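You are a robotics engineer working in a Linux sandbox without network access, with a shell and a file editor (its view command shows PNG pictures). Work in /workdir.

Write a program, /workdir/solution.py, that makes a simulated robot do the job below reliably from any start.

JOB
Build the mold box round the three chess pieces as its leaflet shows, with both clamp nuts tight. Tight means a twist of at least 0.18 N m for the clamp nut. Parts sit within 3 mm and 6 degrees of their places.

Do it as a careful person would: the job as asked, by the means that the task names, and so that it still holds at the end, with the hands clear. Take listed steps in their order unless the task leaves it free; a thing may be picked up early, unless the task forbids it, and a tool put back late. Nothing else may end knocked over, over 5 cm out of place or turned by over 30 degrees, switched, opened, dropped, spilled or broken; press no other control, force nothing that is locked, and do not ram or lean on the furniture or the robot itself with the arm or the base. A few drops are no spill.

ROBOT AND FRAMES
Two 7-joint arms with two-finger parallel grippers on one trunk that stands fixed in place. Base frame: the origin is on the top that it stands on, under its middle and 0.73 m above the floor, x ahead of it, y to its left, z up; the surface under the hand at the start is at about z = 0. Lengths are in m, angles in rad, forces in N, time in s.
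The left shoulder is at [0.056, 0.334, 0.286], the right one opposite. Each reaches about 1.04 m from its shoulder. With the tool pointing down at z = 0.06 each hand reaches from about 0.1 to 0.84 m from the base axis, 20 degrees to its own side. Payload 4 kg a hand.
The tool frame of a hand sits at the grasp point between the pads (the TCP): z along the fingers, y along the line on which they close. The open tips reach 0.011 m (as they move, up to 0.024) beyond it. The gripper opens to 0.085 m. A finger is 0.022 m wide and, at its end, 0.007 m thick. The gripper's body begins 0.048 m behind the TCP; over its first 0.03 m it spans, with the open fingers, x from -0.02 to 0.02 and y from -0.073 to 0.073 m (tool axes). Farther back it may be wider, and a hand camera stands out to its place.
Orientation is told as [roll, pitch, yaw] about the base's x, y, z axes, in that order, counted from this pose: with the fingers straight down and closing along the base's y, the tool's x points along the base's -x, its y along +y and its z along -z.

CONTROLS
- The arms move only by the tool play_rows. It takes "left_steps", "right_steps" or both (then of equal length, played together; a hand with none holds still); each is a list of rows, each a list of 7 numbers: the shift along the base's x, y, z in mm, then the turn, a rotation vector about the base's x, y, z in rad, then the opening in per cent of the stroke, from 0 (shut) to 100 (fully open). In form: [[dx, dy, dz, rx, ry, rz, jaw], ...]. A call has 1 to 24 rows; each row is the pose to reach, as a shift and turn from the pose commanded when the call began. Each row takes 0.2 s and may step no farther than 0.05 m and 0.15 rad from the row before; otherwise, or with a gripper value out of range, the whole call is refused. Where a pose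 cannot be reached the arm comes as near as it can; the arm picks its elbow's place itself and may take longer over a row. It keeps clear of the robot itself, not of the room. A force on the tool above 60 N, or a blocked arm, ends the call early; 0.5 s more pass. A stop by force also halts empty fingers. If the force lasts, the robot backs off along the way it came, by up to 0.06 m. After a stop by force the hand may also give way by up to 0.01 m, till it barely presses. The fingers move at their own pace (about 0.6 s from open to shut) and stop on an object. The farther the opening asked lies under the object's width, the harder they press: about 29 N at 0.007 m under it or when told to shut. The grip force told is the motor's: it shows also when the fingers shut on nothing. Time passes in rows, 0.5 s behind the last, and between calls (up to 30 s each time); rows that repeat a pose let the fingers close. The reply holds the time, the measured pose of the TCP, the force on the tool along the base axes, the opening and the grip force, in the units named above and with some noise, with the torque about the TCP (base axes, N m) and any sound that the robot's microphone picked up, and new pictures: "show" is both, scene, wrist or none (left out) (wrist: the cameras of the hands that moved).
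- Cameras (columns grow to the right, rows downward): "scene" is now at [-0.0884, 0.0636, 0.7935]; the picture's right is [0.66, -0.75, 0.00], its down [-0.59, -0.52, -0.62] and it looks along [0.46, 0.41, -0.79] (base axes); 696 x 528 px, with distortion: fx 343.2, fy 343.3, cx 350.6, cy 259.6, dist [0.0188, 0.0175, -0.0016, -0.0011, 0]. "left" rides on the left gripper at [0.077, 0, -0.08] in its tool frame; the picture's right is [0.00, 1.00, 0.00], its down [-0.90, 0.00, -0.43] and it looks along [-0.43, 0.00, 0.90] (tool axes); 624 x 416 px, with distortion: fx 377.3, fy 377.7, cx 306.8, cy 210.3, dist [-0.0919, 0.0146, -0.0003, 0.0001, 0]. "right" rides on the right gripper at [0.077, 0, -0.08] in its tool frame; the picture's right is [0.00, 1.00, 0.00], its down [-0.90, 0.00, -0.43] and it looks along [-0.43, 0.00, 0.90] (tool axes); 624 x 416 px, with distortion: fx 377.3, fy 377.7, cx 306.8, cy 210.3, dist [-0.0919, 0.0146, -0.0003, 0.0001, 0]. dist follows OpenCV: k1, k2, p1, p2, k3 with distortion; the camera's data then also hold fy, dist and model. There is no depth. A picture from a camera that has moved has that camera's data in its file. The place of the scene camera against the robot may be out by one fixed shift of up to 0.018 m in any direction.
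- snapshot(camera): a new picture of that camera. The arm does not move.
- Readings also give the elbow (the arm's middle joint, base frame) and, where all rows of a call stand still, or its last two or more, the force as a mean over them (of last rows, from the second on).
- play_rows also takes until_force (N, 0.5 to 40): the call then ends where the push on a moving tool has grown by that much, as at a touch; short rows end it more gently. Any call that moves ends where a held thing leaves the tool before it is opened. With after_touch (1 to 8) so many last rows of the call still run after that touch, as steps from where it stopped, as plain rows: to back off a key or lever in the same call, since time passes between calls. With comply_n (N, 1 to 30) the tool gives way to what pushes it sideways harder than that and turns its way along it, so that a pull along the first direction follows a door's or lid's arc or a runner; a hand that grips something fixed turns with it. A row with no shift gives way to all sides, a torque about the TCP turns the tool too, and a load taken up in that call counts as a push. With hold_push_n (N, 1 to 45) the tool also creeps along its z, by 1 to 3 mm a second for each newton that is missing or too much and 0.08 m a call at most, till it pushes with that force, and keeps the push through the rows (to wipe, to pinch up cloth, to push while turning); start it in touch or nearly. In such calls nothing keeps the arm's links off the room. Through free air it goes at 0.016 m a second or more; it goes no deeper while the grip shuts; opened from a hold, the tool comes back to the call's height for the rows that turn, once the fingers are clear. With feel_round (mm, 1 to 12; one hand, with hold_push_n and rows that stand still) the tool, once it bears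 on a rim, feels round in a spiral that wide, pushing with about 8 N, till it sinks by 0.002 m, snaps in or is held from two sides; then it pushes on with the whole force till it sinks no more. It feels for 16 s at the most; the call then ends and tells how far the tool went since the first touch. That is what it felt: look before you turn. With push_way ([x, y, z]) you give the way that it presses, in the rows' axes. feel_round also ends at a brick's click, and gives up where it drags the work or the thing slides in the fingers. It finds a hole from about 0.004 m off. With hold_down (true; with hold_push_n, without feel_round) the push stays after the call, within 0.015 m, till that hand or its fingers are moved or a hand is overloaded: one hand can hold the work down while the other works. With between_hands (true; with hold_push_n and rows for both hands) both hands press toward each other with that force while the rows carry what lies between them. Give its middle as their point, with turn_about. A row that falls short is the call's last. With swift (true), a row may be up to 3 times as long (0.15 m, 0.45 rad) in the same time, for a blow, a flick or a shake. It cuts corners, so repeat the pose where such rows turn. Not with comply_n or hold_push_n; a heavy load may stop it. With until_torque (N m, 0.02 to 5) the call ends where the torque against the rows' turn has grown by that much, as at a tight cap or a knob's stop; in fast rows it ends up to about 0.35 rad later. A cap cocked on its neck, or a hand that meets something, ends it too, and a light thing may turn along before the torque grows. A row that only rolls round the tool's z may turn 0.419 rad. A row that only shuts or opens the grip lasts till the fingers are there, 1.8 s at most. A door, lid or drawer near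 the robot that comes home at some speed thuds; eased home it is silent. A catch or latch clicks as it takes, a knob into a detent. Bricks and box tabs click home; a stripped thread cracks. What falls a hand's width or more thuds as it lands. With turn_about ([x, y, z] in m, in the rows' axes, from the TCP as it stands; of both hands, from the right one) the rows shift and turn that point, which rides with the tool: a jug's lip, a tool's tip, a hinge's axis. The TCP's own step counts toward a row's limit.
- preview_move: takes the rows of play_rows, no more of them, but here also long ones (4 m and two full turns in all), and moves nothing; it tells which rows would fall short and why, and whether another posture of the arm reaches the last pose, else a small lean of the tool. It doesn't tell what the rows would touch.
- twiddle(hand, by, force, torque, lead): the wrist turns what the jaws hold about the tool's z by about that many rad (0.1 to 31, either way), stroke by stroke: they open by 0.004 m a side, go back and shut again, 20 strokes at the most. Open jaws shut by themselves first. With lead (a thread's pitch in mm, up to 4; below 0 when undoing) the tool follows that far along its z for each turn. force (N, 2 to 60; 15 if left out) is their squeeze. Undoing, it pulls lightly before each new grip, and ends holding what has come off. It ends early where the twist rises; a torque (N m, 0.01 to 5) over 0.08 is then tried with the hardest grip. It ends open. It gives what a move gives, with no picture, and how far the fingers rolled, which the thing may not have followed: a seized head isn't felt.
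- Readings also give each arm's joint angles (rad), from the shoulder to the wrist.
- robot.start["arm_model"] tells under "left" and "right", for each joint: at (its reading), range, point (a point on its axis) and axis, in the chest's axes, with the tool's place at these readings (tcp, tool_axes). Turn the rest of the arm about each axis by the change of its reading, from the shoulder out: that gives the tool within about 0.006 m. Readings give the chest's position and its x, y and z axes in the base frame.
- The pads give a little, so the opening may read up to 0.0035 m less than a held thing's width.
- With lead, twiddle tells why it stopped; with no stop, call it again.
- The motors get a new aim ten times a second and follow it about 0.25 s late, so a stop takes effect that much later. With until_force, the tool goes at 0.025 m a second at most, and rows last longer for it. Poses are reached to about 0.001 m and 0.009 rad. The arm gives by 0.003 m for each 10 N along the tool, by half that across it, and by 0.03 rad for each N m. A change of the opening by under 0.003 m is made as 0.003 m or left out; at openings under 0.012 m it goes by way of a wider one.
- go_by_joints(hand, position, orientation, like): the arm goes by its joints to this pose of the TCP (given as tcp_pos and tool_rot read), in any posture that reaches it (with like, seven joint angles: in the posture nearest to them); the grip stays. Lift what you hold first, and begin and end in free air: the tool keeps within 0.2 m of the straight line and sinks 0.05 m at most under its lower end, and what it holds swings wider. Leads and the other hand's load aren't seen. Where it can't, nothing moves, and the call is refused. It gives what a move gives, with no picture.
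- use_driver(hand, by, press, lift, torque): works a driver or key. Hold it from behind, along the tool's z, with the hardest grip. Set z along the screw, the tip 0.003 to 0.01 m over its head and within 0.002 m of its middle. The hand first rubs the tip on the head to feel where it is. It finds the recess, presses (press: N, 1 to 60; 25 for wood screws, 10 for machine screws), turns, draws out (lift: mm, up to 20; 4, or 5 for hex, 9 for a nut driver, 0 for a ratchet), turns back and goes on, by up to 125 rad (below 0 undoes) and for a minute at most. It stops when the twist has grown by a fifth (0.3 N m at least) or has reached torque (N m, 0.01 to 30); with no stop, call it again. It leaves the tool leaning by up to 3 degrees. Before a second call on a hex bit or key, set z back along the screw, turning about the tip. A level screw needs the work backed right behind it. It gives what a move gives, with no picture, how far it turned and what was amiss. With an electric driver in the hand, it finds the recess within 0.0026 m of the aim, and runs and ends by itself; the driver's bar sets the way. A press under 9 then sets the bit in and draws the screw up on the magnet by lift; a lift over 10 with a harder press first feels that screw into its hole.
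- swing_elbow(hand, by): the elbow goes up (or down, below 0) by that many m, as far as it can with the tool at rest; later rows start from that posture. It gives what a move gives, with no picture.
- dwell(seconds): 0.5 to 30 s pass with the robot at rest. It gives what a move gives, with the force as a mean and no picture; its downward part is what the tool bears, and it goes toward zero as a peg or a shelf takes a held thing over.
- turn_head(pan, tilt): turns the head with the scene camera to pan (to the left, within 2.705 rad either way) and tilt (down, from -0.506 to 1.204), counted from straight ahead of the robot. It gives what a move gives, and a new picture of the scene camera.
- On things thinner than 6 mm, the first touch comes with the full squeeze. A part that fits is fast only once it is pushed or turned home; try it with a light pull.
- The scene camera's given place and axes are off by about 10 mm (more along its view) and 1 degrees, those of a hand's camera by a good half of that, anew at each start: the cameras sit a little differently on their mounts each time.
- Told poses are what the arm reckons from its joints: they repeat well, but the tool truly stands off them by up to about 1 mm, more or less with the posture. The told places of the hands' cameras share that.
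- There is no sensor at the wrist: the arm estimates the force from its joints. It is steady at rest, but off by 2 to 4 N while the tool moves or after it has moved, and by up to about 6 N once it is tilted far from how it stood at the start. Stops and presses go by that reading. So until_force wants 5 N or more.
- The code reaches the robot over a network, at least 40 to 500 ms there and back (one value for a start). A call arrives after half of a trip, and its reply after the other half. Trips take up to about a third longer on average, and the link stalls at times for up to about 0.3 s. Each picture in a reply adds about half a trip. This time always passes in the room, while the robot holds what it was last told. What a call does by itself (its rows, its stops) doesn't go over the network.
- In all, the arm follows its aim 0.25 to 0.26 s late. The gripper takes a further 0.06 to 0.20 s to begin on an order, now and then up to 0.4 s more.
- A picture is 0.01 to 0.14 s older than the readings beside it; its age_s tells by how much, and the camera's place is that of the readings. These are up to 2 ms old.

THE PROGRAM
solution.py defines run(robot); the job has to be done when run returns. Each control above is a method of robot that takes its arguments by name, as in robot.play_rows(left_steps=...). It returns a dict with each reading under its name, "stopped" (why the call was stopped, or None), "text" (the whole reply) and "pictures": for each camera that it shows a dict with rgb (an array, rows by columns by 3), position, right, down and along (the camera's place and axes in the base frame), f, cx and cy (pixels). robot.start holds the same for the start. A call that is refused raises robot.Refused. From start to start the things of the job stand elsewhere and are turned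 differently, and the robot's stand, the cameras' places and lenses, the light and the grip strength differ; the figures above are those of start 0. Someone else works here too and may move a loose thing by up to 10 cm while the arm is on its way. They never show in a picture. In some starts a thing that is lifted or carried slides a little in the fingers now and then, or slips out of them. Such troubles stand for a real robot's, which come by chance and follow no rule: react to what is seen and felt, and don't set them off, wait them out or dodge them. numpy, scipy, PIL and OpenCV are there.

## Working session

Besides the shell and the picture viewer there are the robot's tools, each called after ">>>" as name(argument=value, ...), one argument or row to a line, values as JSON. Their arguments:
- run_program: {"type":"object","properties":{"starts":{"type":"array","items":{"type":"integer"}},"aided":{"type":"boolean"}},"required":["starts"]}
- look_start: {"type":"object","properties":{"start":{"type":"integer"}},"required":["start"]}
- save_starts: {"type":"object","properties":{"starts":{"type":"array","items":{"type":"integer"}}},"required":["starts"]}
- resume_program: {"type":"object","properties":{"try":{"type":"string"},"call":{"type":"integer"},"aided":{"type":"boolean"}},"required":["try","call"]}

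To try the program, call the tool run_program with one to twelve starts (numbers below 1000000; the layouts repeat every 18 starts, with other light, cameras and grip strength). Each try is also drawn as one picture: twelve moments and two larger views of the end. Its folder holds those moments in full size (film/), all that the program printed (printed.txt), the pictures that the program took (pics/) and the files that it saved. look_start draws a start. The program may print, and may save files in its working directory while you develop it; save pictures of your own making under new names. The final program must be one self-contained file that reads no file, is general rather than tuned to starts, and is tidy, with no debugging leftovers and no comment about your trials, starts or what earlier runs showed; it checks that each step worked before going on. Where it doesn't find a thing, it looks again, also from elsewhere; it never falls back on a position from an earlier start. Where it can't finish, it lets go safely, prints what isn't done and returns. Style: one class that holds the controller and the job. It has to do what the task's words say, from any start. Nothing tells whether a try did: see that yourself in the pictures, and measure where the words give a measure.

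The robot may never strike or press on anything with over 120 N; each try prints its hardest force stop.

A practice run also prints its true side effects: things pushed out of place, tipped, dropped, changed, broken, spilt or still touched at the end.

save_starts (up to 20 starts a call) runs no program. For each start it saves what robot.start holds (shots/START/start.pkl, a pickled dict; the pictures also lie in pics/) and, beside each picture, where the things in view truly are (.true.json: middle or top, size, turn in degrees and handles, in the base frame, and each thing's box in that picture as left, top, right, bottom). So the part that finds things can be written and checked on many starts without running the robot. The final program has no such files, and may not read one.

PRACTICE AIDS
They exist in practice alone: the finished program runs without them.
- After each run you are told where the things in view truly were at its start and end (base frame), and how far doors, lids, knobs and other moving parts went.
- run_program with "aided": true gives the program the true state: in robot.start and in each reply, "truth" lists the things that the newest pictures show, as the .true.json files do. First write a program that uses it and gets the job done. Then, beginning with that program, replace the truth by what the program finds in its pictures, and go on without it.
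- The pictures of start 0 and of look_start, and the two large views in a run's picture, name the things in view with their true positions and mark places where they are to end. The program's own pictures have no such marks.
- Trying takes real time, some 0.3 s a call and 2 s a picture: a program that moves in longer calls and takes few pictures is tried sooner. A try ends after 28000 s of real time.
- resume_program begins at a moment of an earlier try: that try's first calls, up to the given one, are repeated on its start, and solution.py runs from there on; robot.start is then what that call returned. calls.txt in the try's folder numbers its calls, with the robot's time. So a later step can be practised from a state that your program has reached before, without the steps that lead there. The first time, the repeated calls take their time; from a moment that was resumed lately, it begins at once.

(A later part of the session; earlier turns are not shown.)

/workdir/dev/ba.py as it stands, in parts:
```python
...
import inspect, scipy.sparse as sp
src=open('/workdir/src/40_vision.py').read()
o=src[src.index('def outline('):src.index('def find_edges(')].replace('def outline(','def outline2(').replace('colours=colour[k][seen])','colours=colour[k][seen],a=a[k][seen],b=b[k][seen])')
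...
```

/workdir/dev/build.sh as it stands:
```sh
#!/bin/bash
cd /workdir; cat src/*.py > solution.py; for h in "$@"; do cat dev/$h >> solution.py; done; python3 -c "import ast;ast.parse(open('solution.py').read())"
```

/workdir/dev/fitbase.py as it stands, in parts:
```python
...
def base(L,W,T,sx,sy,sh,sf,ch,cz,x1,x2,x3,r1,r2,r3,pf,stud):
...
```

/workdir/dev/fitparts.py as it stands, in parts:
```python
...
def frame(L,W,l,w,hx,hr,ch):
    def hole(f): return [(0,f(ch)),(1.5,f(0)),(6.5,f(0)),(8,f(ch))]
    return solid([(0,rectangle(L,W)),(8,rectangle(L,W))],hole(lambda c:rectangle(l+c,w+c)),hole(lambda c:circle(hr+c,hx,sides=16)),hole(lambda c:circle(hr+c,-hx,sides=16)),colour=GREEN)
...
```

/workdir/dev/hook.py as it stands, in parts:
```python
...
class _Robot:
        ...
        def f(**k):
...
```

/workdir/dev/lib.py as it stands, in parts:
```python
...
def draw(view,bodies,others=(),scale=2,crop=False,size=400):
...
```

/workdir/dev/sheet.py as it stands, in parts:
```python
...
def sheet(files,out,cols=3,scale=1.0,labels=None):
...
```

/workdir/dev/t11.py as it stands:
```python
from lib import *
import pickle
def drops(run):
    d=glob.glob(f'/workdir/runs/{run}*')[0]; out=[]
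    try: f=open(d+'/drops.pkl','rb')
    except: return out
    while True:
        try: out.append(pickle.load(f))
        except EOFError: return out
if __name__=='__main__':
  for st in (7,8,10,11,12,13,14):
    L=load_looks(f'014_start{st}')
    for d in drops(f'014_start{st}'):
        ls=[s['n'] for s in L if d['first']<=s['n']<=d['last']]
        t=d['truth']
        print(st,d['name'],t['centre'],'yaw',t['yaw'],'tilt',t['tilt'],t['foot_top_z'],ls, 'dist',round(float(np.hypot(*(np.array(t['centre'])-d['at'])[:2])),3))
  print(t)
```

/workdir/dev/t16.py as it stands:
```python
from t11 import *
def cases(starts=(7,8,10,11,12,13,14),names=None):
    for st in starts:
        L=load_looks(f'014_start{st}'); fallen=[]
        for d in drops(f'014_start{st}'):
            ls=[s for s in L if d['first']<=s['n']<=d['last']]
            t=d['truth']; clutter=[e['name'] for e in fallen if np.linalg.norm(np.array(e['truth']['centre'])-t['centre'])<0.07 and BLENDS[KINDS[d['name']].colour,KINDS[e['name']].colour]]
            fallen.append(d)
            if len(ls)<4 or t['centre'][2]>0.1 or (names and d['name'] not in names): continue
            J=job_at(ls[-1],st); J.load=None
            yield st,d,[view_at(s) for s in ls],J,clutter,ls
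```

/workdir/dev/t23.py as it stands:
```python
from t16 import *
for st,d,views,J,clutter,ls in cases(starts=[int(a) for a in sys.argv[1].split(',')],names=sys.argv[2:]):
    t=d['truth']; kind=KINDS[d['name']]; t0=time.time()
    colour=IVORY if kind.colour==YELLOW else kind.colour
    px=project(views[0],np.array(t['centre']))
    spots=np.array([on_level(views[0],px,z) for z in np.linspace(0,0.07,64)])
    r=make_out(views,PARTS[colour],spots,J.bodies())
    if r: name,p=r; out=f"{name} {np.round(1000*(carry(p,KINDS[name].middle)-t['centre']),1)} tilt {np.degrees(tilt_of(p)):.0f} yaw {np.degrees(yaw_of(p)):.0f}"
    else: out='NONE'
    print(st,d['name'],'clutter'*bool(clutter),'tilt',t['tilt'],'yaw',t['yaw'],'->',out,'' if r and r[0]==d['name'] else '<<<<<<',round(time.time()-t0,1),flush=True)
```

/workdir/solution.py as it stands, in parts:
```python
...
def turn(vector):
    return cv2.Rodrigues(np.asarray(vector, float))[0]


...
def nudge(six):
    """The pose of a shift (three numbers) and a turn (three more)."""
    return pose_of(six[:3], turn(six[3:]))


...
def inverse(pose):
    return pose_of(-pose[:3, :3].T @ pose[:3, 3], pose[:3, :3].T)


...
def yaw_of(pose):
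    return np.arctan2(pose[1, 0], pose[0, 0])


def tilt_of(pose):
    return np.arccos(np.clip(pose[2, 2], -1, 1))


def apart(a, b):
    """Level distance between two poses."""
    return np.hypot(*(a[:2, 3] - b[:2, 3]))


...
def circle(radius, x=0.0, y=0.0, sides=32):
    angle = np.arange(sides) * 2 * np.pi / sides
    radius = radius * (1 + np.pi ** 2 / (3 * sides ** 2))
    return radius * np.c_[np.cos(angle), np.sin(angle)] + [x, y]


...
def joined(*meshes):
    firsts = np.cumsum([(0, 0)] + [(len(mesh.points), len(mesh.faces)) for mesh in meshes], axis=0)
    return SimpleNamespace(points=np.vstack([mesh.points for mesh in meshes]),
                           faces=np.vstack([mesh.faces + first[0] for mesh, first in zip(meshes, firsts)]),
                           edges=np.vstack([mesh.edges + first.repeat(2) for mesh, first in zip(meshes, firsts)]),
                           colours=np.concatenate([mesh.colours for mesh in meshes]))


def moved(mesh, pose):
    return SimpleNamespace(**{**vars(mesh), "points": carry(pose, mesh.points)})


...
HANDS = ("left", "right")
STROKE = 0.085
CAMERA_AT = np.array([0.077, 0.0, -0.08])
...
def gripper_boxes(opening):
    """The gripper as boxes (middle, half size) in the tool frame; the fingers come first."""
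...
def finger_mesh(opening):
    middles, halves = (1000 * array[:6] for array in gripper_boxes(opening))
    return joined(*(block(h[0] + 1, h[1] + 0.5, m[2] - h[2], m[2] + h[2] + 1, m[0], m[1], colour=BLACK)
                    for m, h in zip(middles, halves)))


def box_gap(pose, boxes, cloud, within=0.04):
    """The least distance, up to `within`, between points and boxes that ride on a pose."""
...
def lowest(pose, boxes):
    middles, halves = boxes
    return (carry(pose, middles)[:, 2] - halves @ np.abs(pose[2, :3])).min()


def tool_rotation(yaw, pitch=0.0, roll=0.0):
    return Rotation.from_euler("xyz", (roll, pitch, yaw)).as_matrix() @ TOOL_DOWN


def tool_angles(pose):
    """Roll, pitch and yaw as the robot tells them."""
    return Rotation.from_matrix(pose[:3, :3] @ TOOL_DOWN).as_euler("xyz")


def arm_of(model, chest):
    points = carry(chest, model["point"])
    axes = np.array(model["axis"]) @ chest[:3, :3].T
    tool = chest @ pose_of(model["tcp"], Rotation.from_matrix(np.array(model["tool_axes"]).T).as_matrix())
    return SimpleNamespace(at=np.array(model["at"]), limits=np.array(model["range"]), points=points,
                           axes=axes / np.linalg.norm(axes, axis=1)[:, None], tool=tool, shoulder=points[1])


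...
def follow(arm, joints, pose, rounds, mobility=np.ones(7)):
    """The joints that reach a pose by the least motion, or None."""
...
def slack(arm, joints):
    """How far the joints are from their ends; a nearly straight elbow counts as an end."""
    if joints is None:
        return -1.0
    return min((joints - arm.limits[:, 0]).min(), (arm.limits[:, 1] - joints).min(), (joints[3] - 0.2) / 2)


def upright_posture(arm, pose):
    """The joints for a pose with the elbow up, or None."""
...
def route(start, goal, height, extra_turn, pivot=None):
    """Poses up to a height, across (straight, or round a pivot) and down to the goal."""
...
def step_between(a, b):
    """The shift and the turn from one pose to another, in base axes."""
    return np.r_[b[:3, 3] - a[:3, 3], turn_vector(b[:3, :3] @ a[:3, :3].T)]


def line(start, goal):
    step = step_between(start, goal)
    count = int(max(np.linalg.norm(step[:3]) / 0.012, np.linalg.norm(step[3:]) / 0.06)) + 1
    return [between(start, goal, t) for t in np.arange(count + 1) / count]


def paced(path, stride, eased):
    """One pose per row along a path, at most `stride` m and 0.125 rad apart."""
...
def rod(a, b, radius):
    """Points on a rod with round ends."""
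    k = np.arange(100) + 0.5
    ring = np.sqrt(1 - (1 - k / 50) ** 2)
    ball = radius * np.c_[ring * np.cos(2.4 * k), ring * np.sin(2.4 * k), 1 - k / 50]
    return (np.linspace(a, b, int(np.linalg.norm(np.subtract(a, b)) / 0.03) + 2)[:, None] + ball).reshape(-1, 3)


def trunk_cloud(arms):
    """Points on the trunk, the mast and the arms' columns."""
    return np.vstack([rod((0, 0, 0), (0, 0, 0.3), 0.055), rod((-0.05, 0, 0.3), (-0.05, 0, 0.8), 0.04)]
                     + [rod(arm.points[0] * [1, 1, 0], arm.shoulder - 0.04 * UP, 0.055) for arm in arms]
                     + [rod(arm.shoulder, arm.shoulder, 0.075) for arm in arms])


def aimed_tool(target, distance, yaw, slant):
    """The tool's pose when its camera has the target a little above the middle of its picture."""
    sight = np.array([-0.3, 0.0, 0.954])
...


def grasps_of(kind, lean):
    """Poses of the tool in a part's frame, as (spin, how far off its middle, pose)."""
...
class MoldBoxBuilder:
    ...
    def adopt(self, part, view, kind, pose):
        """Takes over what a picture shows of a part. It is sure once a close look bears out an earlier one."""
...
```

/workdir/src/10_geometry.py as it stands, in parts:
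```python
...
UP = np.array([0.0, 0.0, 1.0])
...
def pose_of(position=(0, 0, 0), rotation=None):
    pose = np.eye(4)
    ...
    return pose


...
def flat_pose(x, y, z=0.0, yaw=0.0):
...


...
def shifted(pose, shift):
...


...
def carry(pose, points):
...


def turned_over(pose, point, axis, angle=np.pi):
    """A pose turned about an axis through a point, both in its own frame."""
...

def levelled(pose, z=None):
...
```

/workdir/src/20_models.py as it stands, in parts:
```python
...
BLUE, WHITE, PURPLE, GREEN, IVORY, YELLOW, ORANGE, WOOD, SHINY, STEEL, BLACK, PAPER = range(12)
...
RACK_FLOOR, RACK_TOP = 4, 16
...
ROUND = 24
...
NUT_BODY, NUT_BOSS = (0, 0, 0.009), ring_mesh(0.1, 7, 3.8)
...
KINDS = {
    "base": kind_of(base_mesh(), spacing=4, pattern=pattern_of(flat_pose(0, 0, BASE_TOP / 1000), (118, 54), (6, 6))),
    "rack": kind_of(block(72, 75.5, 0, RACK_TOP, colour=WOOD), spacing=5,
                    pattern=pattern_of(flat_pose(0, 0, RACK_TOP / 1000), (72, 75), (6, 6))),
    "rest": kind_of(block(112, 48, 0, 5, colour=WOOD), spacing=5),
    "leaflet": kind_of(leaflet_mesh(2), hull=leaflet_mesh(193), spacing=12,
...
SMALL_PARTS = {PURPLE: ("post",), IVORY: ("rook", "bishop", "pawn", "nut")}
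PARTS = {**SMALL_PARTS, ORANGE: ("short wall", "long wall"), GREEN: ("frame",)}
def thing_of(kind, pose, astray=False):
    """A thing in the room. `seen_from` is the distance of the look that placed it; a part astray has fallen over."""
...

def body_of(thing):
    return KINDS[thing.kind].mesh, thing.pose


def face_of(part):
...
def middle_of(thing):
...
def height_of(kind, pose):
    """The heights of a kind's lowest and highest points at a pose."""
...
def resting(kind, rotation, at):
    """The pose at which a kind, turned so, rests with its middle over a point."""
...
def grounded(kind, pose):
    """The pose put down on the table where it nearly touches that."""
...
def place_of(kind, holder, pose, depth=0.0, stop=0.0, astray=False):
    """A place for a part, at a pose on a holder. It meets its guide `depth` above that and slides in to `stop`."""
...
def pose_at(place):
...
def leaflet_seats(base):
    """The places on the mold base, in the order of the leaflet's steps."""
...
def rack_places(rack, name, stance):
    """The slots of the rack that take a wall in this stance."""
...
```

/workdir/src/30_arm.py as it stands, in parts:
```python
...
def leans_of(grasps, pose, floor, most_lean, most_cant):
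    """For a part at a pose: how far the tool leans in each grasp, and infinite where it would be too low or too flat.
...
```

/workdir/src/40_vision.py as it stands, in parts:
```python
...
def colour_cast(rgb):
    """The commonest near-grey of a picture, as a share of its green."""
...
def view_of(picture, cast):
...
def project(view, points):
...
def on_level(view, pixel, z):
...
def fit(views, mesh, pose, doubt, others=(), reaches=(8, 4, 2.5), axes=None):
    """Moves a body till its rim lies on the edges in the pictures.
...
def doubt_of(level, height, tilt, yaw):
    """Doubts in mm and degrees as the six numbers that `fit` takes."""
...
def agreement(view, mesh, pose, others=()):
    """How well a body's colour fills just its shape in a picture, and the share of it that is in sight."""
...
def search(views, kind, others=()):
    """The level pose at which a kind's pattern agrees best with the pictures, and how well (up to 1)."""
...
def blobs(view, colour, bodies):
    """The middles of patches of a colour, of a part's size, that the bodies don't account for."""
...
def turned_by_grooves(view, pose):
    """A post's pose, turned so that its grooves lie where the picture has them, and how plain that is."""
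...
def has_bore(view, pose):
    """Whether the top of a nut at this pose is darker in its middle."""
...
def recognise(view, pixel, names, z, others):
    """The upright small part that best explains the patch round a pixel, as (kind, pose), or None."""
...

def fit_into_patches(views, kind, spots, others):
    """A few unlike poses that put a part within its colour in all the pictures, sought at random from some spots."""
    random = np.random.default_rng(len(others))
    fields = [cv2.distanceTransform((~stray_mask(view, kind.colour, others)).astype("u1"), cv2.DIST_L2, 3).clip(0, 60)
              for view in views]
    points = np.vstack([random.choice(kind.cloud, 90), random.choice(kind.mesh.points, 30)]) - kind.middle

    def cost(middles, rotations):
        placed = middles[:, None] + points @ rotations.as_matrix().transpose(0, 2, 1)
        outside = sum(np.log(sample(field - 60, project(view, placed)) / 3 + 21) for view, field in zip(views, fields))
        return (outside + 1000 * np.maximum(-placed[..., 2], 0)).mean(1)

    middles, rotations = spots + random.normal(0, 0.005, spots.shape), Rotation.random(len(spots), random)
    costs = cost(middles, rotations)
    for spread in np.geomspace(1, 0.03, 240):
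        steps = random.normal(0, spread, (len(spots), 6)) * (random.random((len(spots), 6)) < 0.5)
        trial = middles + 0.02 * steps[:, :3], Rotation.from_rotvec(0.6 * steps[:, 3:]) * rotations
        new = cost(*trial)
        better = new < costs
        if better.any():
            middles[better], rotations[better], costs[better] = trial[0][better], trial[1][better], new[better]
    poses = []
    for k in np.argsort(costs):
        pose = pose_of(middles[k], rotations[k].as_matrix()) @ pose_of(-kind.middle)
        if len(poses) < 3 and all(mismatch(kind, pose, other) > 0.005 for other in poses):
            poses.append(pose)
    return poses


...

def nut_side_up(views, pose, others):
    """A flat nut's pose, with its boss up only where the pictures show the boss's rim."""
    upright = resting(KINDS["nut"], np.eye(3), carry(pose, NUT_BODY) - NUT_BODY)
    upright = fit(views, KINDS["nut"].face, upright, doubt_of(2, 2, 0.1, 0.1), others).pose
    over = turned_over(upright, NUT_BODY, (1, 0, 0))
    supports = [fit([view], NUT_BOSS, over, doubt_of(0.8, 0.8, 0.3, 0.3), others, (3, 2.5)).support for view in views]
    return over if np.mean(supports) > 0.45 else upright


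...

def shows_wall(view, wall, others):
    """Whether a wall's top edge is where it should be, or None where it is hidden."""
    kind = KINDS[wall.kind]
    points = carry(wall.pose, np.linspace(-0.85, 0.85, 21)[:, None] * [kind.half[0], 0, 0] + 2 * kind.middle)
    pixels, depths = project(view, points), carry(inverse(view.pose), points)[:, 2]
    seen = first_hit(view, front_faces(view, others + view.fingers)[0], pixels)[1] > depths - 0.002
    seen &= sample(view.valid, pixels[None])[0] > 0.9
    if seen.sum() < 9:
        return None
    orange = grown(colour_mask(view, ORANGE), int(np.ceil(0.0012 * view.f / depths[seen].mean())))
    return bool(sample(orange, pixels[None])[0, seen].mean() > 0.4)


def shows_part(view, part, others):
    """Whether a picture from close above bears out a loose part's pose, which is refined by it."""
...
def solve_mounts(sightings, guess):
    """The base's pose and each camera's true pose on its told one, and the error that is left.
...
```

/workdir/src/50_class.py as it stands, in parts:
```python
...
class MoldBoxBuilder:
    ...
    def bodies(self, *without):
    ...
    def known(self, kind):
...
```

View /workdir/v/drops.jpg

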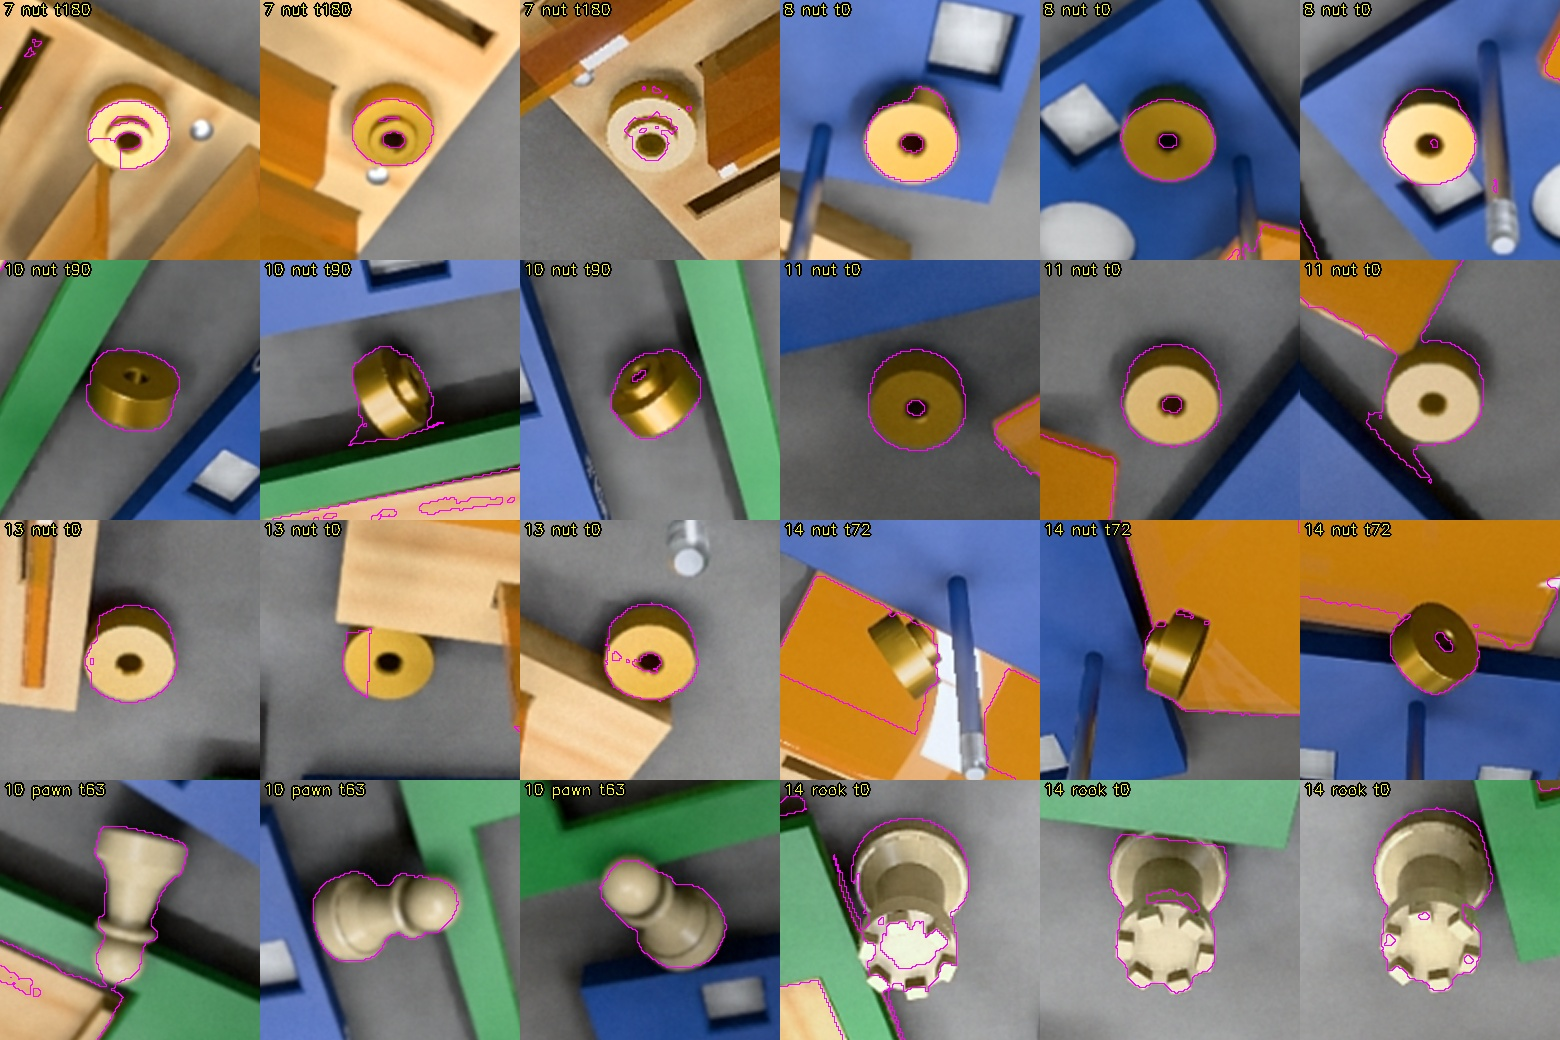

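```bash
cd /workdir; python3 - <<'EOF'
p='src/40_vision.py'; s=open(p).read()
a=s.index('def nut_side_up('); b=s.index('def shows_wall(')
s=s[:a]+'''def flat_nut(views, middle, others):
    """The pose of a nut that lies flat near a point, or None. Its boss is up where the pictures show that rim."""
    result = fit(views, KINDS["nut"].face, pose_of(middle - NUT_BODY), doubt_of(5, 5, 0.1, 0.1), others, (14, 8, 4, 2.5))
    over = turned_over(result.pose, NUT_BODY, (1, 0, 0))
    boss = np.mean([fit([view], NUT_BOSS, over, doubt_of(0.8, 0.8, 0.3, 0.3), others, (3, 2.5)).support
                    for view in views]) > 0.45
    bored = np.mean([has_bore(view, shifted(result.pose, 0.004 * boss * UP)) for view in views])
    return None if result.support < 0.55 or bored < 0.5 else over if boss else result.pose


def make_out(views, names, spots, others, guesses=()):
    """The part that best explains a patch seen from several sides, however it lies, as (kind, pose), or None."""
    others = [body for body in others if body[0].colours[0] != PAPER]
    options = []
    for name in names:
        kind = KINDS[name]
        poses = fit_into_patches(views, kind, spots, others)
        poses += [turned_over(poses[0], kind.middle, (0, 1, 0), angle) for angle in (np.pi / 2, np.pi)]
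        poses += [levelled(poses[0] @ pose_of(kind.middle)) @ pose_of(-kind.middle), *guesses]
        for pose in poses:
            flat = flat_nut(views, carry(pose, kind.middle), others) if name == "nut" else None
            if flat is not None:
                return name, grounded(kind, flat)
            for doubt, reaches in ((doubt_of(4, 4, 8, 8), (8, 4)), (doubt_of(2, 2, 4, 4), (4, 2.5))):
                result = fit(views, kind.mesh, pose, doubt, others, reaches, pose_of(carry(pose, kind.middle)))
                pose = result.pose
            filled = np.mean([agreement(view, kind.mesh, pose, others)[0] for view in views])
            if result.support > 0.4 and result.count > 60 and filled > 0.4 and height_of(kind, pose)[0] > -0.004:
                options.append((filled - result.miss, name, grounded(kind, pose)))
    return max(options, key=lambda option: option[0])[1:] if options else None


'''+s[b:]
s=s.replace('''        return (outside + 1000 * np.maximum(-placed[..., 2], 0)).mean(1)
''','''        strayed = np.maximum(np.linalg.norm(middles - spots, axis=1) - 0.015 - kind.half.max() / 2, 0)
        return (outside + 1000 * np.maximum(-placed[..., 2], 0)).mean(1) + 200 * strayed
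''')
open(p,'w').write(s)
s=open('dev/t16.py').read()
s=s.replace("J.load=None\n","J.load=None\n            J.things+=[thing_of('rest',levelled(f.pose,0)) for f in J.known('frame')]\n")
open('dev/t16.py','w').write(s)
s=open('dev/t23.py').read()
s=s.replace("    r=make_out(views,PARTS[colour],spots,J.bodies())","    J.things=[q for q in J.things if q.kind!=d['name'] or np.linalg.norm(middle_of(q)-t['centre'])>0.005]\n    r=make_out(views,PARTS[colour] if ALL else [d['name']],spots,J.bodies())")
s=s.replace("for st,d","import os; ALL=os.environ.get('ALL')\nfor st,d",1)
open('dev/t23.py','w').write(s)
EOF
cd dev; export ALL=1; (python3 t23.py 7,8,10 > /tmp/a.txt 2>&1 &) ; python3 t23.py 11,12,13,14 > /tmp/b.txt 2>&1; sleep 5; cat /tmp/a.txt /tmp/b.txt | grep -E "<<|nut|rook|pawn|Err|line"
```

```text
7 rook  tilt 96 yaw 165.0 -> rook [-0.7 -0.4  0.8] tilt 95 yaw 153  8.3
7 pawn  tilt 0 yaw 146.0 -> pawn [-0.1 -0.4  1.9] tilt 0 yaw -177  7.8
7 nut  tilt 180 yaw 120.0 -> nut [ 0.1 -0.5 -0.2] tilt 180 yaw 0  4.8
7 short wall clutter tilt 71 yaw -5.0 -> long wall [8.2 4.8 3.8] tilt 70 yaw 180 <<<<<< 2.9
8 rook  tilt 96 yaw -75.0 -> rook [0.8 0.3 0.3] tilt 98 yaw -78  8.6
8 pawn  tilt 100 yaw -68.0 -> pawn [ 0.3 -0.7  0.4] tilt 99 yaw 1  9.6
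8 nut  tilt 0 yaw 104.0 -> nut [-0.4 -0.2  0.4] tilt 0 yaw 0  6.3
10 rook  tilt 0 yaw 43.0 -> rook [-0.8  0.1 -1.2] tilt 1 yaw 41  9.4
10 pawn  tilt 63 yaw 157.0 -> pawn [-1.4  0.2  0.8] tilt 63 yaw -179  8.7
10 nut clutter tilt 90 yaw 20.0 -> nut [-0.1 -1.   0.2] tilt 92 yaw 12  8.7
10 long wall clutter tilt 90 yaw -28.0 -> NONE <<<<<< 2.8
11 rook  tilt 97 yaw -70.0 -> rook [-0.5 -0.1  0.3] tilt 96 yaw -66  12.0
11 nut  tilt 0 yaw -53.0 -> nut [1.2 0.3 0. ] tilt 0 yaw 0  5.1
11 long wall clutter tilt 90 yaw 0.0 -> NONE <<<<<< 3.8
12 rook  tilt 97 yaw 123.0 -> rook [0.3 0.1 0.1] tilt 97 yaw -64  8.3
12 pawn  tilt 100 yaw -67.0 -> pawn [-0.3 -0.5  0.4] tilt 100 yaw 147  12.6
12 long wall  tilt 0 yaw 0.0 -> NONE <<<<<< 2.5
12 short wall clutter tilt 0 yaw 0.0 -> NONE <<<<<< 1.8
12 post clutter tilt 90 yaw -173.0 -> NONE <<<<<< 1.1
13 short wall  tilt 0 yaw 0.0 -> long wall [ 0.3 39.8 -0.8] tilt 0 yaw 0 <<<<<< 2.4
13 rook  tilt 0 yaw 31.0 -> rook [ 0.6 -0.  -1.5] tilt 0 yaw 159  11.8
13 nut clutter tilt 0 yaw 92.0 -> nut [-0.1  0.   0. ] tilt 0 yaw 0  8.2
14 rook  tilt 0 yaw 27.0 -> rook [ 1.1  1.1 -1.2] tilt 1 yaw -140  4.1
14 pawn  tilt 100 yaw 35.0 -> pawn [ 0.5 -0.7  0.6] tilt 99 yaw 23  4.1
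14 nut clutter tilt 72 yaw 144.0 -> nut [2.  2.7 0.2] tilt 8 yaw 89  4.0
```

```bash
cd /workdir/dev; cat > t25.py <<'EOF'
from t16 import *
ims=[]
for st,d,views,J,clutter,ls in cases((12,13,8,14),names=['long wall','short wall']):
    t=d['truth']
    if t['tilt']>10: continue
    kind=KINDS[d['name']]
    print(st,d['name'],t['centre'],[(q.kind,middle_of(q).round(3)) for q in J.things if 'wall' in q.kind])
    J.things=[q for q in J.things if q.kind!=d['name'] or np.linalg.norm(middle_of(q)-t['centre'])>0.005]
    p=flat_pose(*t['centre'][:2],0.004,np.radians(t['yaw'])); B=J.bodies()
    r=fit(views,kind.mesh,p,doubt_of(2,2,4,4),B,(4,2.5),pose_of(carry(p,kind.middle)))
    print('  ',round(r.support,2),r.count,round(r.miss,2),[np.round(agreement(v,kind.mesh,r.pose,B),2) for v in views])
    ims+=[draw(v,[(kind.mesh,r.pose)],B,crop=True,size=300) for v in views]
sheet(ims[:12],'/workdir/v/drops.jpg',4,1)
EOF
python3 t25.py
```

```text
12 long wall [0.375, 0.325, 0.035] [('short wall', array([0.375, 0.284, 0.035]))]
   0.11 693 1.81 [array([0.17, 0.89]), array([0.17, 0.89]), array([0.11, 0.87]), array([0.14, 0.87])]
12 short wall [0.375, 0.285, 0.035] []
   0.11 500 1.79 [array([0.09, 0.86]), array([0.45, 0.88]), array([0.1 , 0.87]), array([0.54, 0.87])]
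13 short wall [0.325, 0.555, 0.035] [('long wall', array([0.326, 0.634, 0.035])), ('short wall', array([0.326, 0.594, 0.035])), ('long wall', array([0.326, 0.554, 0.035]))]
   0.85 85 0.38 [array([0., 0.]), array([0.86, 0.78]), array([0.69, 0.04]), array([0., 0.])]
13 long wall [0.325, 0.595, 0.035] [('short wall', array([0.326, 0.594, 0.035])), ('long wall', array([0.326, 0.554, 0.035]))]
   0.94 635 0.26 [array([0.74, 0.46]), array([0.76, 0.49]), array([0.99, 0.83]), array([0.6 , 0.58])]
8 long wall [0.375, 0.325, 0.035] [('short wall', array([0.374, 0.204, 0.035])), ('short wall', array([0.375, 0.284, 0.035]))]
   0.84 756 0.39 [array([0.68, 0.91]), array([0.78, 0.88]), array([0.94, 0.88]), array([0.93, 0.88])]
14 long wall [0.374, 0.328, 0.035] [('short wall', array([0.374, 0.286, 0.035]))]
   0.38 774 1.27 [array([0.12, 0.95]), array([0.59, 0.89]), array([0.86, 0.87]), array([0.83, 0.87])]
```

View /workdir/v/drops.jpg

```text
read_image /workdir/v/drops.jpg failed: ret.returncode=1, ret.stderr=b'convert: the picture is 5440x2712 pixels; each side may be at most 4096\n'
```

```bash
cd /workdir; cat > src/50_class.py <<'EOF'


# ----------------------------------------------------------------------------
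# The job
# ----------------------------------------------------------------------------

FLIGHT = 0.112          # the least height of the hand and its load on their way, above the studs
HIGH = 0.42             # a height from which the arm may go by its joints, above the leaflets
MOST_LEAN = 1.08        # rad from straight down that the tool may lean
TOUCH = 9               # N that end a careful descent
KIT_RADIUS = 0.55       # how far from the base the kit's parts are looked for
PITCH = 1.0             # mm a turn, of the studs' thread
SNUG, TIGHT = 0.12, 0.26  # N m
ROUNDS, SETBACKS = 90, 16  # how many steps may be begun, and how many may go wrong, before the job is given up


class MoldBoxBuilder:
    """The controller and the job. A step that goes wrong raises RuntimeError and is tried anew."""

    def __init__(self, robot):
        self.robot = robot
        self.readings = dict(robot.start)
        chest = pose_of(robot.start["chest position"], np.array(robot.start["chest axes"]).T)
        self.arms = {hand: arm_of(robot.start["arm_model"][hand], chest) for hand in HANDS}
        self.trunk = trunk_cloud(self.arms.values())
        self.parked = {hand: self.arm_cloud(hand) for hand in HANDS}
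        self.jaws = {hand: STROKE for hand in HANDS}
        self.casts = {camera: [] for camera in HANDS + ("scene",)}
        self.mounts = {}
        self.active = None
        self.load = None
        self.table, self.base = thing_of("table", np.eye(4)), thing_of("base", np.eye(4))
        self.seats = leaflet_seats(self.base)
        self.things, self.overview, self.album = [], [], []
        self.area = np.zeros((0, 2))
        self.last_seen = {}
        self.failed = []
        self.upset = False
        self.tight = False

    # ---- Controller ----

    def call(self, control, **arguments):
        try:
            reply = getattr(self.robot, control)(**arguments)
        except self.robot.Refused as refusal:
            raise RuntimeError(f"{control} was refused: {refusal}") from refusal
        self.readings.update(reply)
        return reply

    def tool(self, hand):
        return pose_of(self.readings[hand + "_tcp_pos"], tool_rotation(*self.readings[hand + "_tool_rot"][::-1]))

    def joints(self, hand):
        return np.array(self.readings[hand + "_joint angles"])

    def width(self, hand):
        return self.readings[hand + "_gripper_width"]

    def play(self, hand, poses, **options):
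        """Plays one row for each pose; tells whether the hand got to the last."""
        for batch in np.array_split(np.array(poses), (len(poses) + 23) // 24):
            steps = [step_between(self.tool(hand), pose) * [1000, 1000, 1000, 1, 1, 1] for pose in batch]
            rows = [[*map(float, step), float(100 * self.jaws[hand] / STROKE)] for step in steps]
            stopped = self.call("play_rows", **{hand + "_steps": rows}, **options)["stopped"]
            if stopped or (np.abs(step_between(self.tool(hand), batch[-1])) > [0.005] * 3 + [0.04] * 3).any():
                return False
        return True

    def follow_path(self, hand, path, stride=0.03):
        return self.play(hand, paced(path, stride, True) + path[-1:])

    def move(self, hand, goal, stride=0.03):
        return self.follow_path(hand, line(self.tool(hand), goal), stride)

    def descend(self, hand, goal, stride=0.005):
        """Goes straight to a pose, or to where the hand or its load first bears on something."""
        return self.play(hand, paced(line(self.tool(hand), goal), stride, False), until_force=TOUCH)

    def at_height(self, hand, z):
        return shifted(self.tool(hand), UP * (z - self.tool(hand)[2, 3]))

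    def set_jaws(self, hand, opening):
        self.jaws[hand] = min(opening, STROKE)
        self.play(hand, [self.tool(hand)] * 2)

    def hand_boxes(self, hand):
        return gripper_boxes(self.load.width if self.load else self.jaws[hand])

    def flight(self):
        return max([FLIGHT] + [height_of(KINDS[part.kind], part.pose)[1] + 0.012 for part in self.things if part.astray])

    def headroom(self, hand, pose):
        """How far the hand and its load are above the height of flight."""
        low = lowest(pose, self.hand_boxes(hand))
        if self.load:
            low = min(low, height_of(KINDS[self.load.kind], pose @ self.load.grip)[0])
        return low - self.flight()

    def rise(self, hand):
        """Takes the hand straight up to the height of flight."""
        short = -self.headroom(hand, self.tool(hand))
        if short > 0.002:
            self.move(hand, shifted(self.tool(hand), UP * short), 0.015)

    def arm_cloud(self, hand):
        tool, elbow = self.tool(hand), self.readings[hand + "_elbow"]
        wrist = carry(tool, (0, 0, -0.31))
        return np.vstack([rod(self.arms[hand].shoulder, elbow, 0.07), rod(elbow, wrist, 0.06),
                          rod(wrist, carry(tool, (0, 0, -0.08)), 0.11)])

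    def cloud(self, hand=None, without=(), above=-1.0):
        """Points on all that a hand could run into while the other one is parked."""
        points = np.vstack([carry(thing.pose, KINDS[thing.kind].cloud) for thing in all_but(self.things, without)]
                           + [self.trunk] + [self.parked[other] for other in HANDS if hand not in (None, other)])
        return points[points[:, 2] > above]

    def passable(self, hand, path, cloud):
        """Whether the joints can follow a path with the hand and its load clear of everything."""
        arm, joints, boxes = self.arms[hand], self.joints(hand), self.hand_boxes(hand)
        least = min(slack(arm, joints) - 0.01, 0.05)
        for pose in path:
            joints = follow(arm, joints, pose, 6)
            if slack(arm, joints) < least:
                return False
        poses = path[::2] + path[-1:]
        gaps = [box_gap(pose, boxes, cloud) for pose in poses]
        if self.load:
            gaps = np.minimum(gaps, [box_gap(pose @ self.load.grip, KINDS[self.load.kind].box, cloud) for pose in poses])
        return min(gaps) >= min(0.012, gaps[0] - 0.002, gaps[-1] - 0.002)

    def find_route(self, hand, goal):
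        start, cloud = self.tool(hand), self.cloud(hand, above=FLIGHT - 0.01)
        floor = max(pose[2, 3] - self.headroom(hand, pose) for pose in (start, goal))
        for height, extra_turn, pivot in product((floor, floor + 0.07, floor + 0.19), (0, 2 * np.pi, -2 * np.pi),
                                                 (None, self.arms[hand].shoulder)):
            path = route(start, goal, height, extra_turn, pivot)
            if self.passable(hand, path, cloud):
                return path
        return None

    def bearing(self, hand, pose):
        """The direction from a shoulder to the wrist."""
        return np.arctan2(*(carry(pose, (0, 0, -0.31)) - self.arms[hand].shoulder)[1::-1])

    def resting_pose(self, hand, bearing, radius, yaw):
        return pose_of(self.arms[hand].shoulder * [1, 1, 0] + [radius * np.cos(bearing), radius * np.sin(bearing), HIGH],
                       tool_rotation(yaw))

    def swing(self, hand, bearing, radius):
        """Goes by the joints to an easy posture high up; tells whether the robot found a way."""
        pose = self.resting_pose(hand, bearing, radius, bearing + np.pi)
        try:
            self.call("go_by_joints", hand=hand, position=pose[:3, 3].tolist(), orientation=tool_angles(pose).tolist(),
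                      like=upright_posture(self.arms[hand], pose).tolist())
        except RuntimeError:
            return False
        return True

    def unwind(self, hand, bearing, radius=0.4):
        """Goes high up and from there to an easy posture at a bearing, in short stages if need be."""
        pose = self.tool(hand)
        first = self.bearing(hand, pose)
        if pose[2, 3] < HIGH - 0.02:
            high = self.resting_pose(hand, first, 0.4, tool_angles(pose)[2])
            self.follow_path(hand, self.find_route(hand, high) or route(pose, high, 0, 0))
        if self.tool(hand)[2, 3] > HIGH - 0.03 and not self.swing(hand, bearing, radius):
            for stage in np.linspace(first, bearing, int(abs(bearing - first) / 1.2) + 2)[:-1]:
                self.swing(hand, stage, 0.4)
            self.swing(hand, bearing, radius)

    def travel(self, hand, goal):
        """Takes a hand through free air to a pose, with the other hand parked."""
        if self.active not in (None, hand):
            self.park(self.active)
        self.active = hand
        self.rise(hand)
        for _ in range(3):
            self.check_load(hand)
            path = self.find_route(hand, goal)
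            arrived = path is not None and self.follow_path(hand, path, 0.03 if self.load else 0.045)
            self.check_load(hand)
            if arrived:
                if abs(self.joints(hand)[2]) > 0.5:
                    self.call("swing_elbow", hand=hand, by=0.3)
                return
            self.unwind(hand, self.bearing(hand, goal))
        raise RuntimeError(f"the {hand} hand found no way")

    def park(self, hand):
        self.rise(hand)
        self.unwind(hand, 1.6 if hand == "left" else -1.6, 0.27)
        self.parked[hand], self.active = self.arm_cloud(hand), None

    def strain(self, hand, pose, opening, cloud, least=0.001):
        """How awkward a pose is for the joints and how cramped (infinite where it can't be had), and its posture."""
        joints = upright_posture(self.arms[hand], pose)
        margin = slack(self.arms[hand], joints)
        gap = box_gap(pose, gripper_boxes(opening), cloud) if margin > 0.08 else 0
        return 0.08 / margin + 0.004 / gap if gap > least else np.inf, joints

    def effort(self, hand, joints):
        """How far a hand has to go and to turn for a posture."""
        return 0.06 * np.abs(joints - self.joints(hand)).max() + (0.3 if self.active not in (None, hand) else 0)

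    # ---- Looking ----

    def look(self, camera, picture=None):
        picture = picture or self.robot.snapshot(camera=camera)["pictures"][camera]
        self.casts[camera].append(colour_cast(picture["rgb"]))
        view = view_of(picture, np.median(self.casts[camera], axis=0))
        view.camera, view.pose = camera, view.told @ self.mounts.get(camera, np.eye(4))
        if camera in HANDS:
            view.fingers, view.yaw = [(finger_mesh(self.width(camera)), self.tool(camera))], tool_angles(self.tool(camera))[2]
        return view

    def look_round(self):
        """Pictures of the whole table from the head."""
        return [self.look("scene", self.call("turn_head", pan=pan, tilt=1.0)["pictures"]["scene"])
                for pan in (0.75, 0.0, -0.75)]

    def bodies(self, *without):
        if self.load:
            self.load.pose = self.tool(self.active) @ self.load.grip
        return [body_of(thing) for thing in all_but(self.things + [self.load], without) if thing]

    def vantages(self, hand, target, distance, unlike, aslant):
        """Poses from which a hand's camera sees a point, best first, from other sides than some earlier views."""
        cloud, found = self.cloud(hand, above=FLIGHT - 0.01), []
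        for slant in sorted((0.0, 0.3, -0.3, 0.6, -0.6, 0.9, -0.9), key=lambda slant: abs(slant - aslant)):
            for yaw in np.arange(0.15, 2 * np.pi, np.pi / 8):
                pose = aimed_tool(target, distance * (1 + 0.4 * slant ** 2), yaw, slant)
                pose = shifted(pose, (carry(pose, CAMERA_AT) - target) * max(0, -self.headroom(hand, pose))
                               / (carry(pose, CAMERA_AT) - target)[2])
                cost, joints = self.strain(hand, pose, STROKE, cloud, 0.02)
                sight = carry(pose, CAMERA_AT) - target
                along = np.clip((cloud - target) @ sight / (sight @ sight), 0.4, 1)[:, None]
                if cost < np.inf and np.linalg.norm(cloud - target - along * sight, axis=1).min() > 0.025:
                    cost += sum(np.exp(3 * np.cos(yaw - view.yaw) - 3) for view in unlike)
                    found.append((cost + abs(slant - aslant) + self.effort(hand, joints), pose))
            if len(found) >= 10:
                break
        return sorted(found, key=lambda option: option[0])

    def look_at(self, target, distance, hands=None, unlike=(), aslant=0.0):
        """A picture of a point from the hand that is best placed for it, or None."""
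        options = [(cost, hand, pose) for hand in hands or ([self.active] if self.load else self.mounts)
                   for cost, pose in self.vantages(hand, target, distance, unlike, aslant)[:2]]
        loaded = self.load
        for _, hand, pose in sorted(options, key=lambda option: option[0])[:2]:
            try:
                self.travel(hand, pose)
                return self.look(hand)
            except RuntimeError as trouble:
                if loaded and not self.load:
                    raise
                print(trouble)
        return None

    def looks_at(self, target, distance, count, aslant=0.0):
        """Pictures of a point from several sides."""
        views = []
        for _ in range(count):
            view = self.look_at(target, distance, unlike=views, aslant=aslant)
            views += [view] if view else []
        return views

    def fit_base(self, views, pose, doubt, reaches=(8, 4, 2.5)):
        """Fits the base together with the posts and the frame on it; other things only hide some of it."""
        seats = [seat for seat in self.seats if seat.part and seat.kind in ("post", "frame")]
        mesh = joined(KINDS["base"].mesh, *(moved(KINDS[seat.kind].mesh, seat.pose) for seat in seats))
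        return fit(views, mesh, pose, doubt, self.bodies(self.base, *(seat.part for seat in seats)), reaches)

    def find_base(self, view):
        """The base's pose as one picture shows it, from afar or with a camera yet to be calibrated."""
        pose = search([view], KINDS["base"], [body_of(leaflet) for leaflet in self.known("leaflet")])[0]
        if np.cos(yaw_of(pose) - yaw_of(self.base.pose)) < 0:
            pose = pose @ flat_pose(0, 0, 0, np.pi)
        results = []
        for yaw in (0,) if any(seat.part for seat in self.seats) else (0, np.pi):
            result = self.fit_base([view], pose @ flat_pose(0, 0, 0, yaw), doubt_of(12, 12, 1, 4), (16, 12, 6))
            results.append(self.fit_base([view], result.pose, doubt_of(5, 5, 2, 2), (6, 3, 2.5)))
        return min(results, key=lambda result: result.miss)

    def calibrate(self):
        """Finds how each hand's camera sits on its mount, from looks at the base from all round."""
        sightings, self.album = [], []
        for hand in HANDS:
            views = []
            for along in (0.05, -0.05, 0.03, -0.03, 0.0, 0.0):
                view = self.look_at(carry(self.base.pose, (along, 0, 0)), 0.27 + 0.01 * len(views), [hand], views)
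                if view is None:
                    break
                views.append(view)
                result = self.find_base(view)
                if result.support > 0.7:
                    self.album.append(view)
                    sightings.append((hand, view.told, inverse(view.pose) @ result.pose))
                    self.base.pose = levelled(result.pose, 0)
                if sum(sighting[0] == hand for sighting in sightings) == 4:
                    break
        if len(sightings) < 3:
            raise RuntimeError("the mold base was not seen well enough")
        self.base.pose, mounts, error = solve_mounts(sightings, self.base.pose)
        if error > 0.002:
            raise RuntimeError("the looks at the mold base don't agree")
        self.mounts = mounts
        for view in self.album:
            view.pose = view.told @ mounts[view.camera]

    def get_bearings(self):
        """Finds the leaflets and the base from the head, then calibrates the hand cameras."""
        for hand in HANDS:
            self.move(hand, self.at_height(hand, HIGH))
            self.park(hand)
        self.things, self.overview = [], self.look_round()
        for _ in range(4):
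            pose, score = search(self.overview, KINDS["leaflet"], self.bodies())
            if score < 0.6:
                break
            result = fit(self.overview, KINDS["leaflet"].mesh, pose, doubt_of(25, 0.5, 0.3, 10), self.bodies(), (16, 10, 6, 3))
            self.things.append(thing_of("leaflet", result.pose))
        self.base.pose, score = search(self.overview, KINDS["base"], self.bodies())
        if score < 0.25:
            raise RuntimeError("the mold base is not in sight")
        self.things.append(self.base)
        self.calibrate()

    def survey(self):
        """Looks over the table round the base till all the kit is found."""
        for name in ("frame", "rack"):
            self.locate(name, self.overview + self.album)
        for view in self.album:
            self.notice(view)
        for target in self.lookouts(self.base.pose[:3, 3])[1:]:
            if not any(self.missing(seat.kind) for seat in self.seats):
                break
            view = self.look_at(target, 0.42)
            if view:
                self.album.append(view)
                for name in ("frame", "rack"):
                    self.locate(name, [view])
                self.notice(view)
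        for leaflet in self.known("leaflet"):
            results = [fit(self.album, KINDS["leaflet"].mesh, leaflet.pose @ flat_pose(*shift), doubt_of(15, 0.5, 0.3, 3),
                           self.bodies(leaflet), (16, 8, 4, 2.5)) for shift in ((0, 0), *circle(0.015, sides=4))]
            best = max(results, key=lambda result: result.support)
            if best.support > 0.35:
                leaflet.pose = best.pose
        self.area = np.vstack([carry(thing.pose, KINDS[thing.kind].mesh.points)[:, :2]
                               for thing in self.things if thing.kind != "leaflet"])

    def lookouts(self, centre):
        """Points of the table to look at, nearest to a centre first."""
        points = [centre * [1, 1, 0] + [0.2 * i, 0.24 * j, 0] for i, j in product(range(-3, 4), repeat=2)]
        points = [point for point in points if point[0] > -0.05 and np.linalg.norm(point[:2] - centre[:2]) < 0.6]
        return sorted(points, key=lambda point: np.linalg.norm(point - centre) + (point[0] < 0.02))

    def locate(self, name, views):
        """Finds the rack or the frame, if it is still missing, roughly in some pictures; then measures it."""
        pose, score = (None, 0) if self.known(name) else search(views, KINDS[name], self.bodies())
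        views = self.looks_at(pose[:3, 3], 0.33, 2) if score > 0.3 else []
        pose, score = search(views, KINDS[name], self.bodies()) if views else (None, 0)
        if score > 0.4:
            self.things += (fit_rack if name == "rack" else fit_frame)(views, pose, self.bodies())
        if not self.known("rest"):
            self.things += [thing_of("rest", levelled(frame.pose, 0)) for frame in self.known("frame")]
        self.album += views

    # ---- Keeping track of things ----

    def known(self, kind):
        return [thing for thing in self.things if thing.kind == kind]

    def loose(self, kind):
        return all_but(self.known(kind), [seat.part for seat in self.seats])

    def missing(self, kind):
        return len(self.known(kind)) < sum(seat.kind == kind for seat in self.seats)

    def forget(self, part):
        self.things, self.last_seen[part.kind] = all_but(self.things, [part]), middle_of(part)

    def review(self, view, colour):
        """Brings the small loose parts of a colour up to date with a picture."""
        names = SMALL_PARTS[colour]
        for part in [part for name in names for part in self.loose(name) if not part.astray]:
            distance = np.linalg.norm(middle_of(part) - view.pose[:3, 3])
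            score, in_sight = agreement(view, *body_of(part), self.bodies(part))
            if in_sight < 0.7 or (score > 0.6 and distance > 1.1 * part.seen_from) or distance > 0.6:
                continue
            pixel = project(view, carry(part.pose, KINDS[part.kind].cloud.mean(0)))
            found = recognise(view, pixel, names, part.pose[2, 3], self.bodies(part))
            if found:
                adopt(part, view, *found)
            elif score < 0.5 or (distance < 0.3 and not part.sure):
                self.forget(part)

    def notice(self, view):
        """Reviews the small loose parts in a picture, and takes note of new ones that stand on the table."""
        for colour, names in SMALL_PARTS.items():
            self.review(view, colour)
            for pixel in blobs(view, colour, self.bodies()):
                found = recognise(view, pixel, names, 0.0, self.bodies())
                if found and apart(found[1], self.base.pose) < KIT_RADIUS and all(
                        box_gap(thing.pose, KINDS[thing.kind].box, carry(found[1], [(0, 0, 0.003)])) > 0.006
                        for thing in self.things if thing.kind not in ("leaflet", "frame", "rest")):
                    self.things.append(thing_of(None, np.eye(4)))
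                    adopt(self.things[-1], view, *found)

    def seek(self, name):
        """Looks for a part, near where it was last seen, then farther off and from other sides."""
        colour = next(colour for colour, names in PARTS.items() if name in names)
        centre, views = self.last_seen.get(name, self.base.pose[:3, 3]), []
        for part in [part for other in SMALL_PARTS.get(colour, ()) for part in self.loose(other)]:
            if not part.sure and np.linalg.norm(middle_of(part) - centre) < 0.15:
                self.forget(part)
        for distance in (0.38, 0.3):
            tried = []
            for target in [centre * [1, 1, 0]] + self.lookouts(centre):
                view = self.look_at(target, distance, unlike=views[-2:])
                if view is None:
                    continue
                views.append(view)
                if colour not in SMALL_PARTS:
                    self.locate("frame" if name == "frame" else "rack", [view])
                for spot in sorted((on_level(view, pixel, 0.02) for pixel in blobs(view, colour, self.bodies())),
                                   key=lambda spot: np.linalg.norm(spot - centre)):
                    names = [other for other in PARTS[colour] if self.missing(other)]
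                    if names and all(np.linalg.norm(spot - other) > 0.03 for other in tried):
                        tried.append(spot)
                        self.examine(names, np.linspace(*(on_level(view, project(view, spot), z) for z in (0, 0.08)), 64))
                if not any(self.missing(other) for other in PARTS[colour]):
                    return
            if not self.missing(name):
                return
        raise RuntimeError(f"no {name} was found")

    def examine(self, names, spots, part=None):
        """Looks from three sides at what lies near a row of spots, or at a known part, and takes note of it."""
        target = spots[np.abs(spots[:, 2] - 0.02).argmin()]
        views = self.looks_at(target, 0.2 + 1.2 * max(0, KINDS[names[-1]].half.max() - 0.04), 3, 0.6)
        guesses = [part.pose] if part else []
        if part:
            self.forget(part)
        found = len(views) > 1 and make_out(views, names, spots, self.bodies(), guesses)
        if found:
            self.settle(*found)

    def settle(self, name, pose):
        """Takes note of a part: it is in a free seat, or in the rack, or stands upright, or else it is astray."""
        kind, part = KINDS[name], thing_of(name, pose)
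        upright = min((pose @ way for way in kind.turns), key=tilt_of)
        seats = [seat for seat in self.seats if seat.kind == name and seat.part is None
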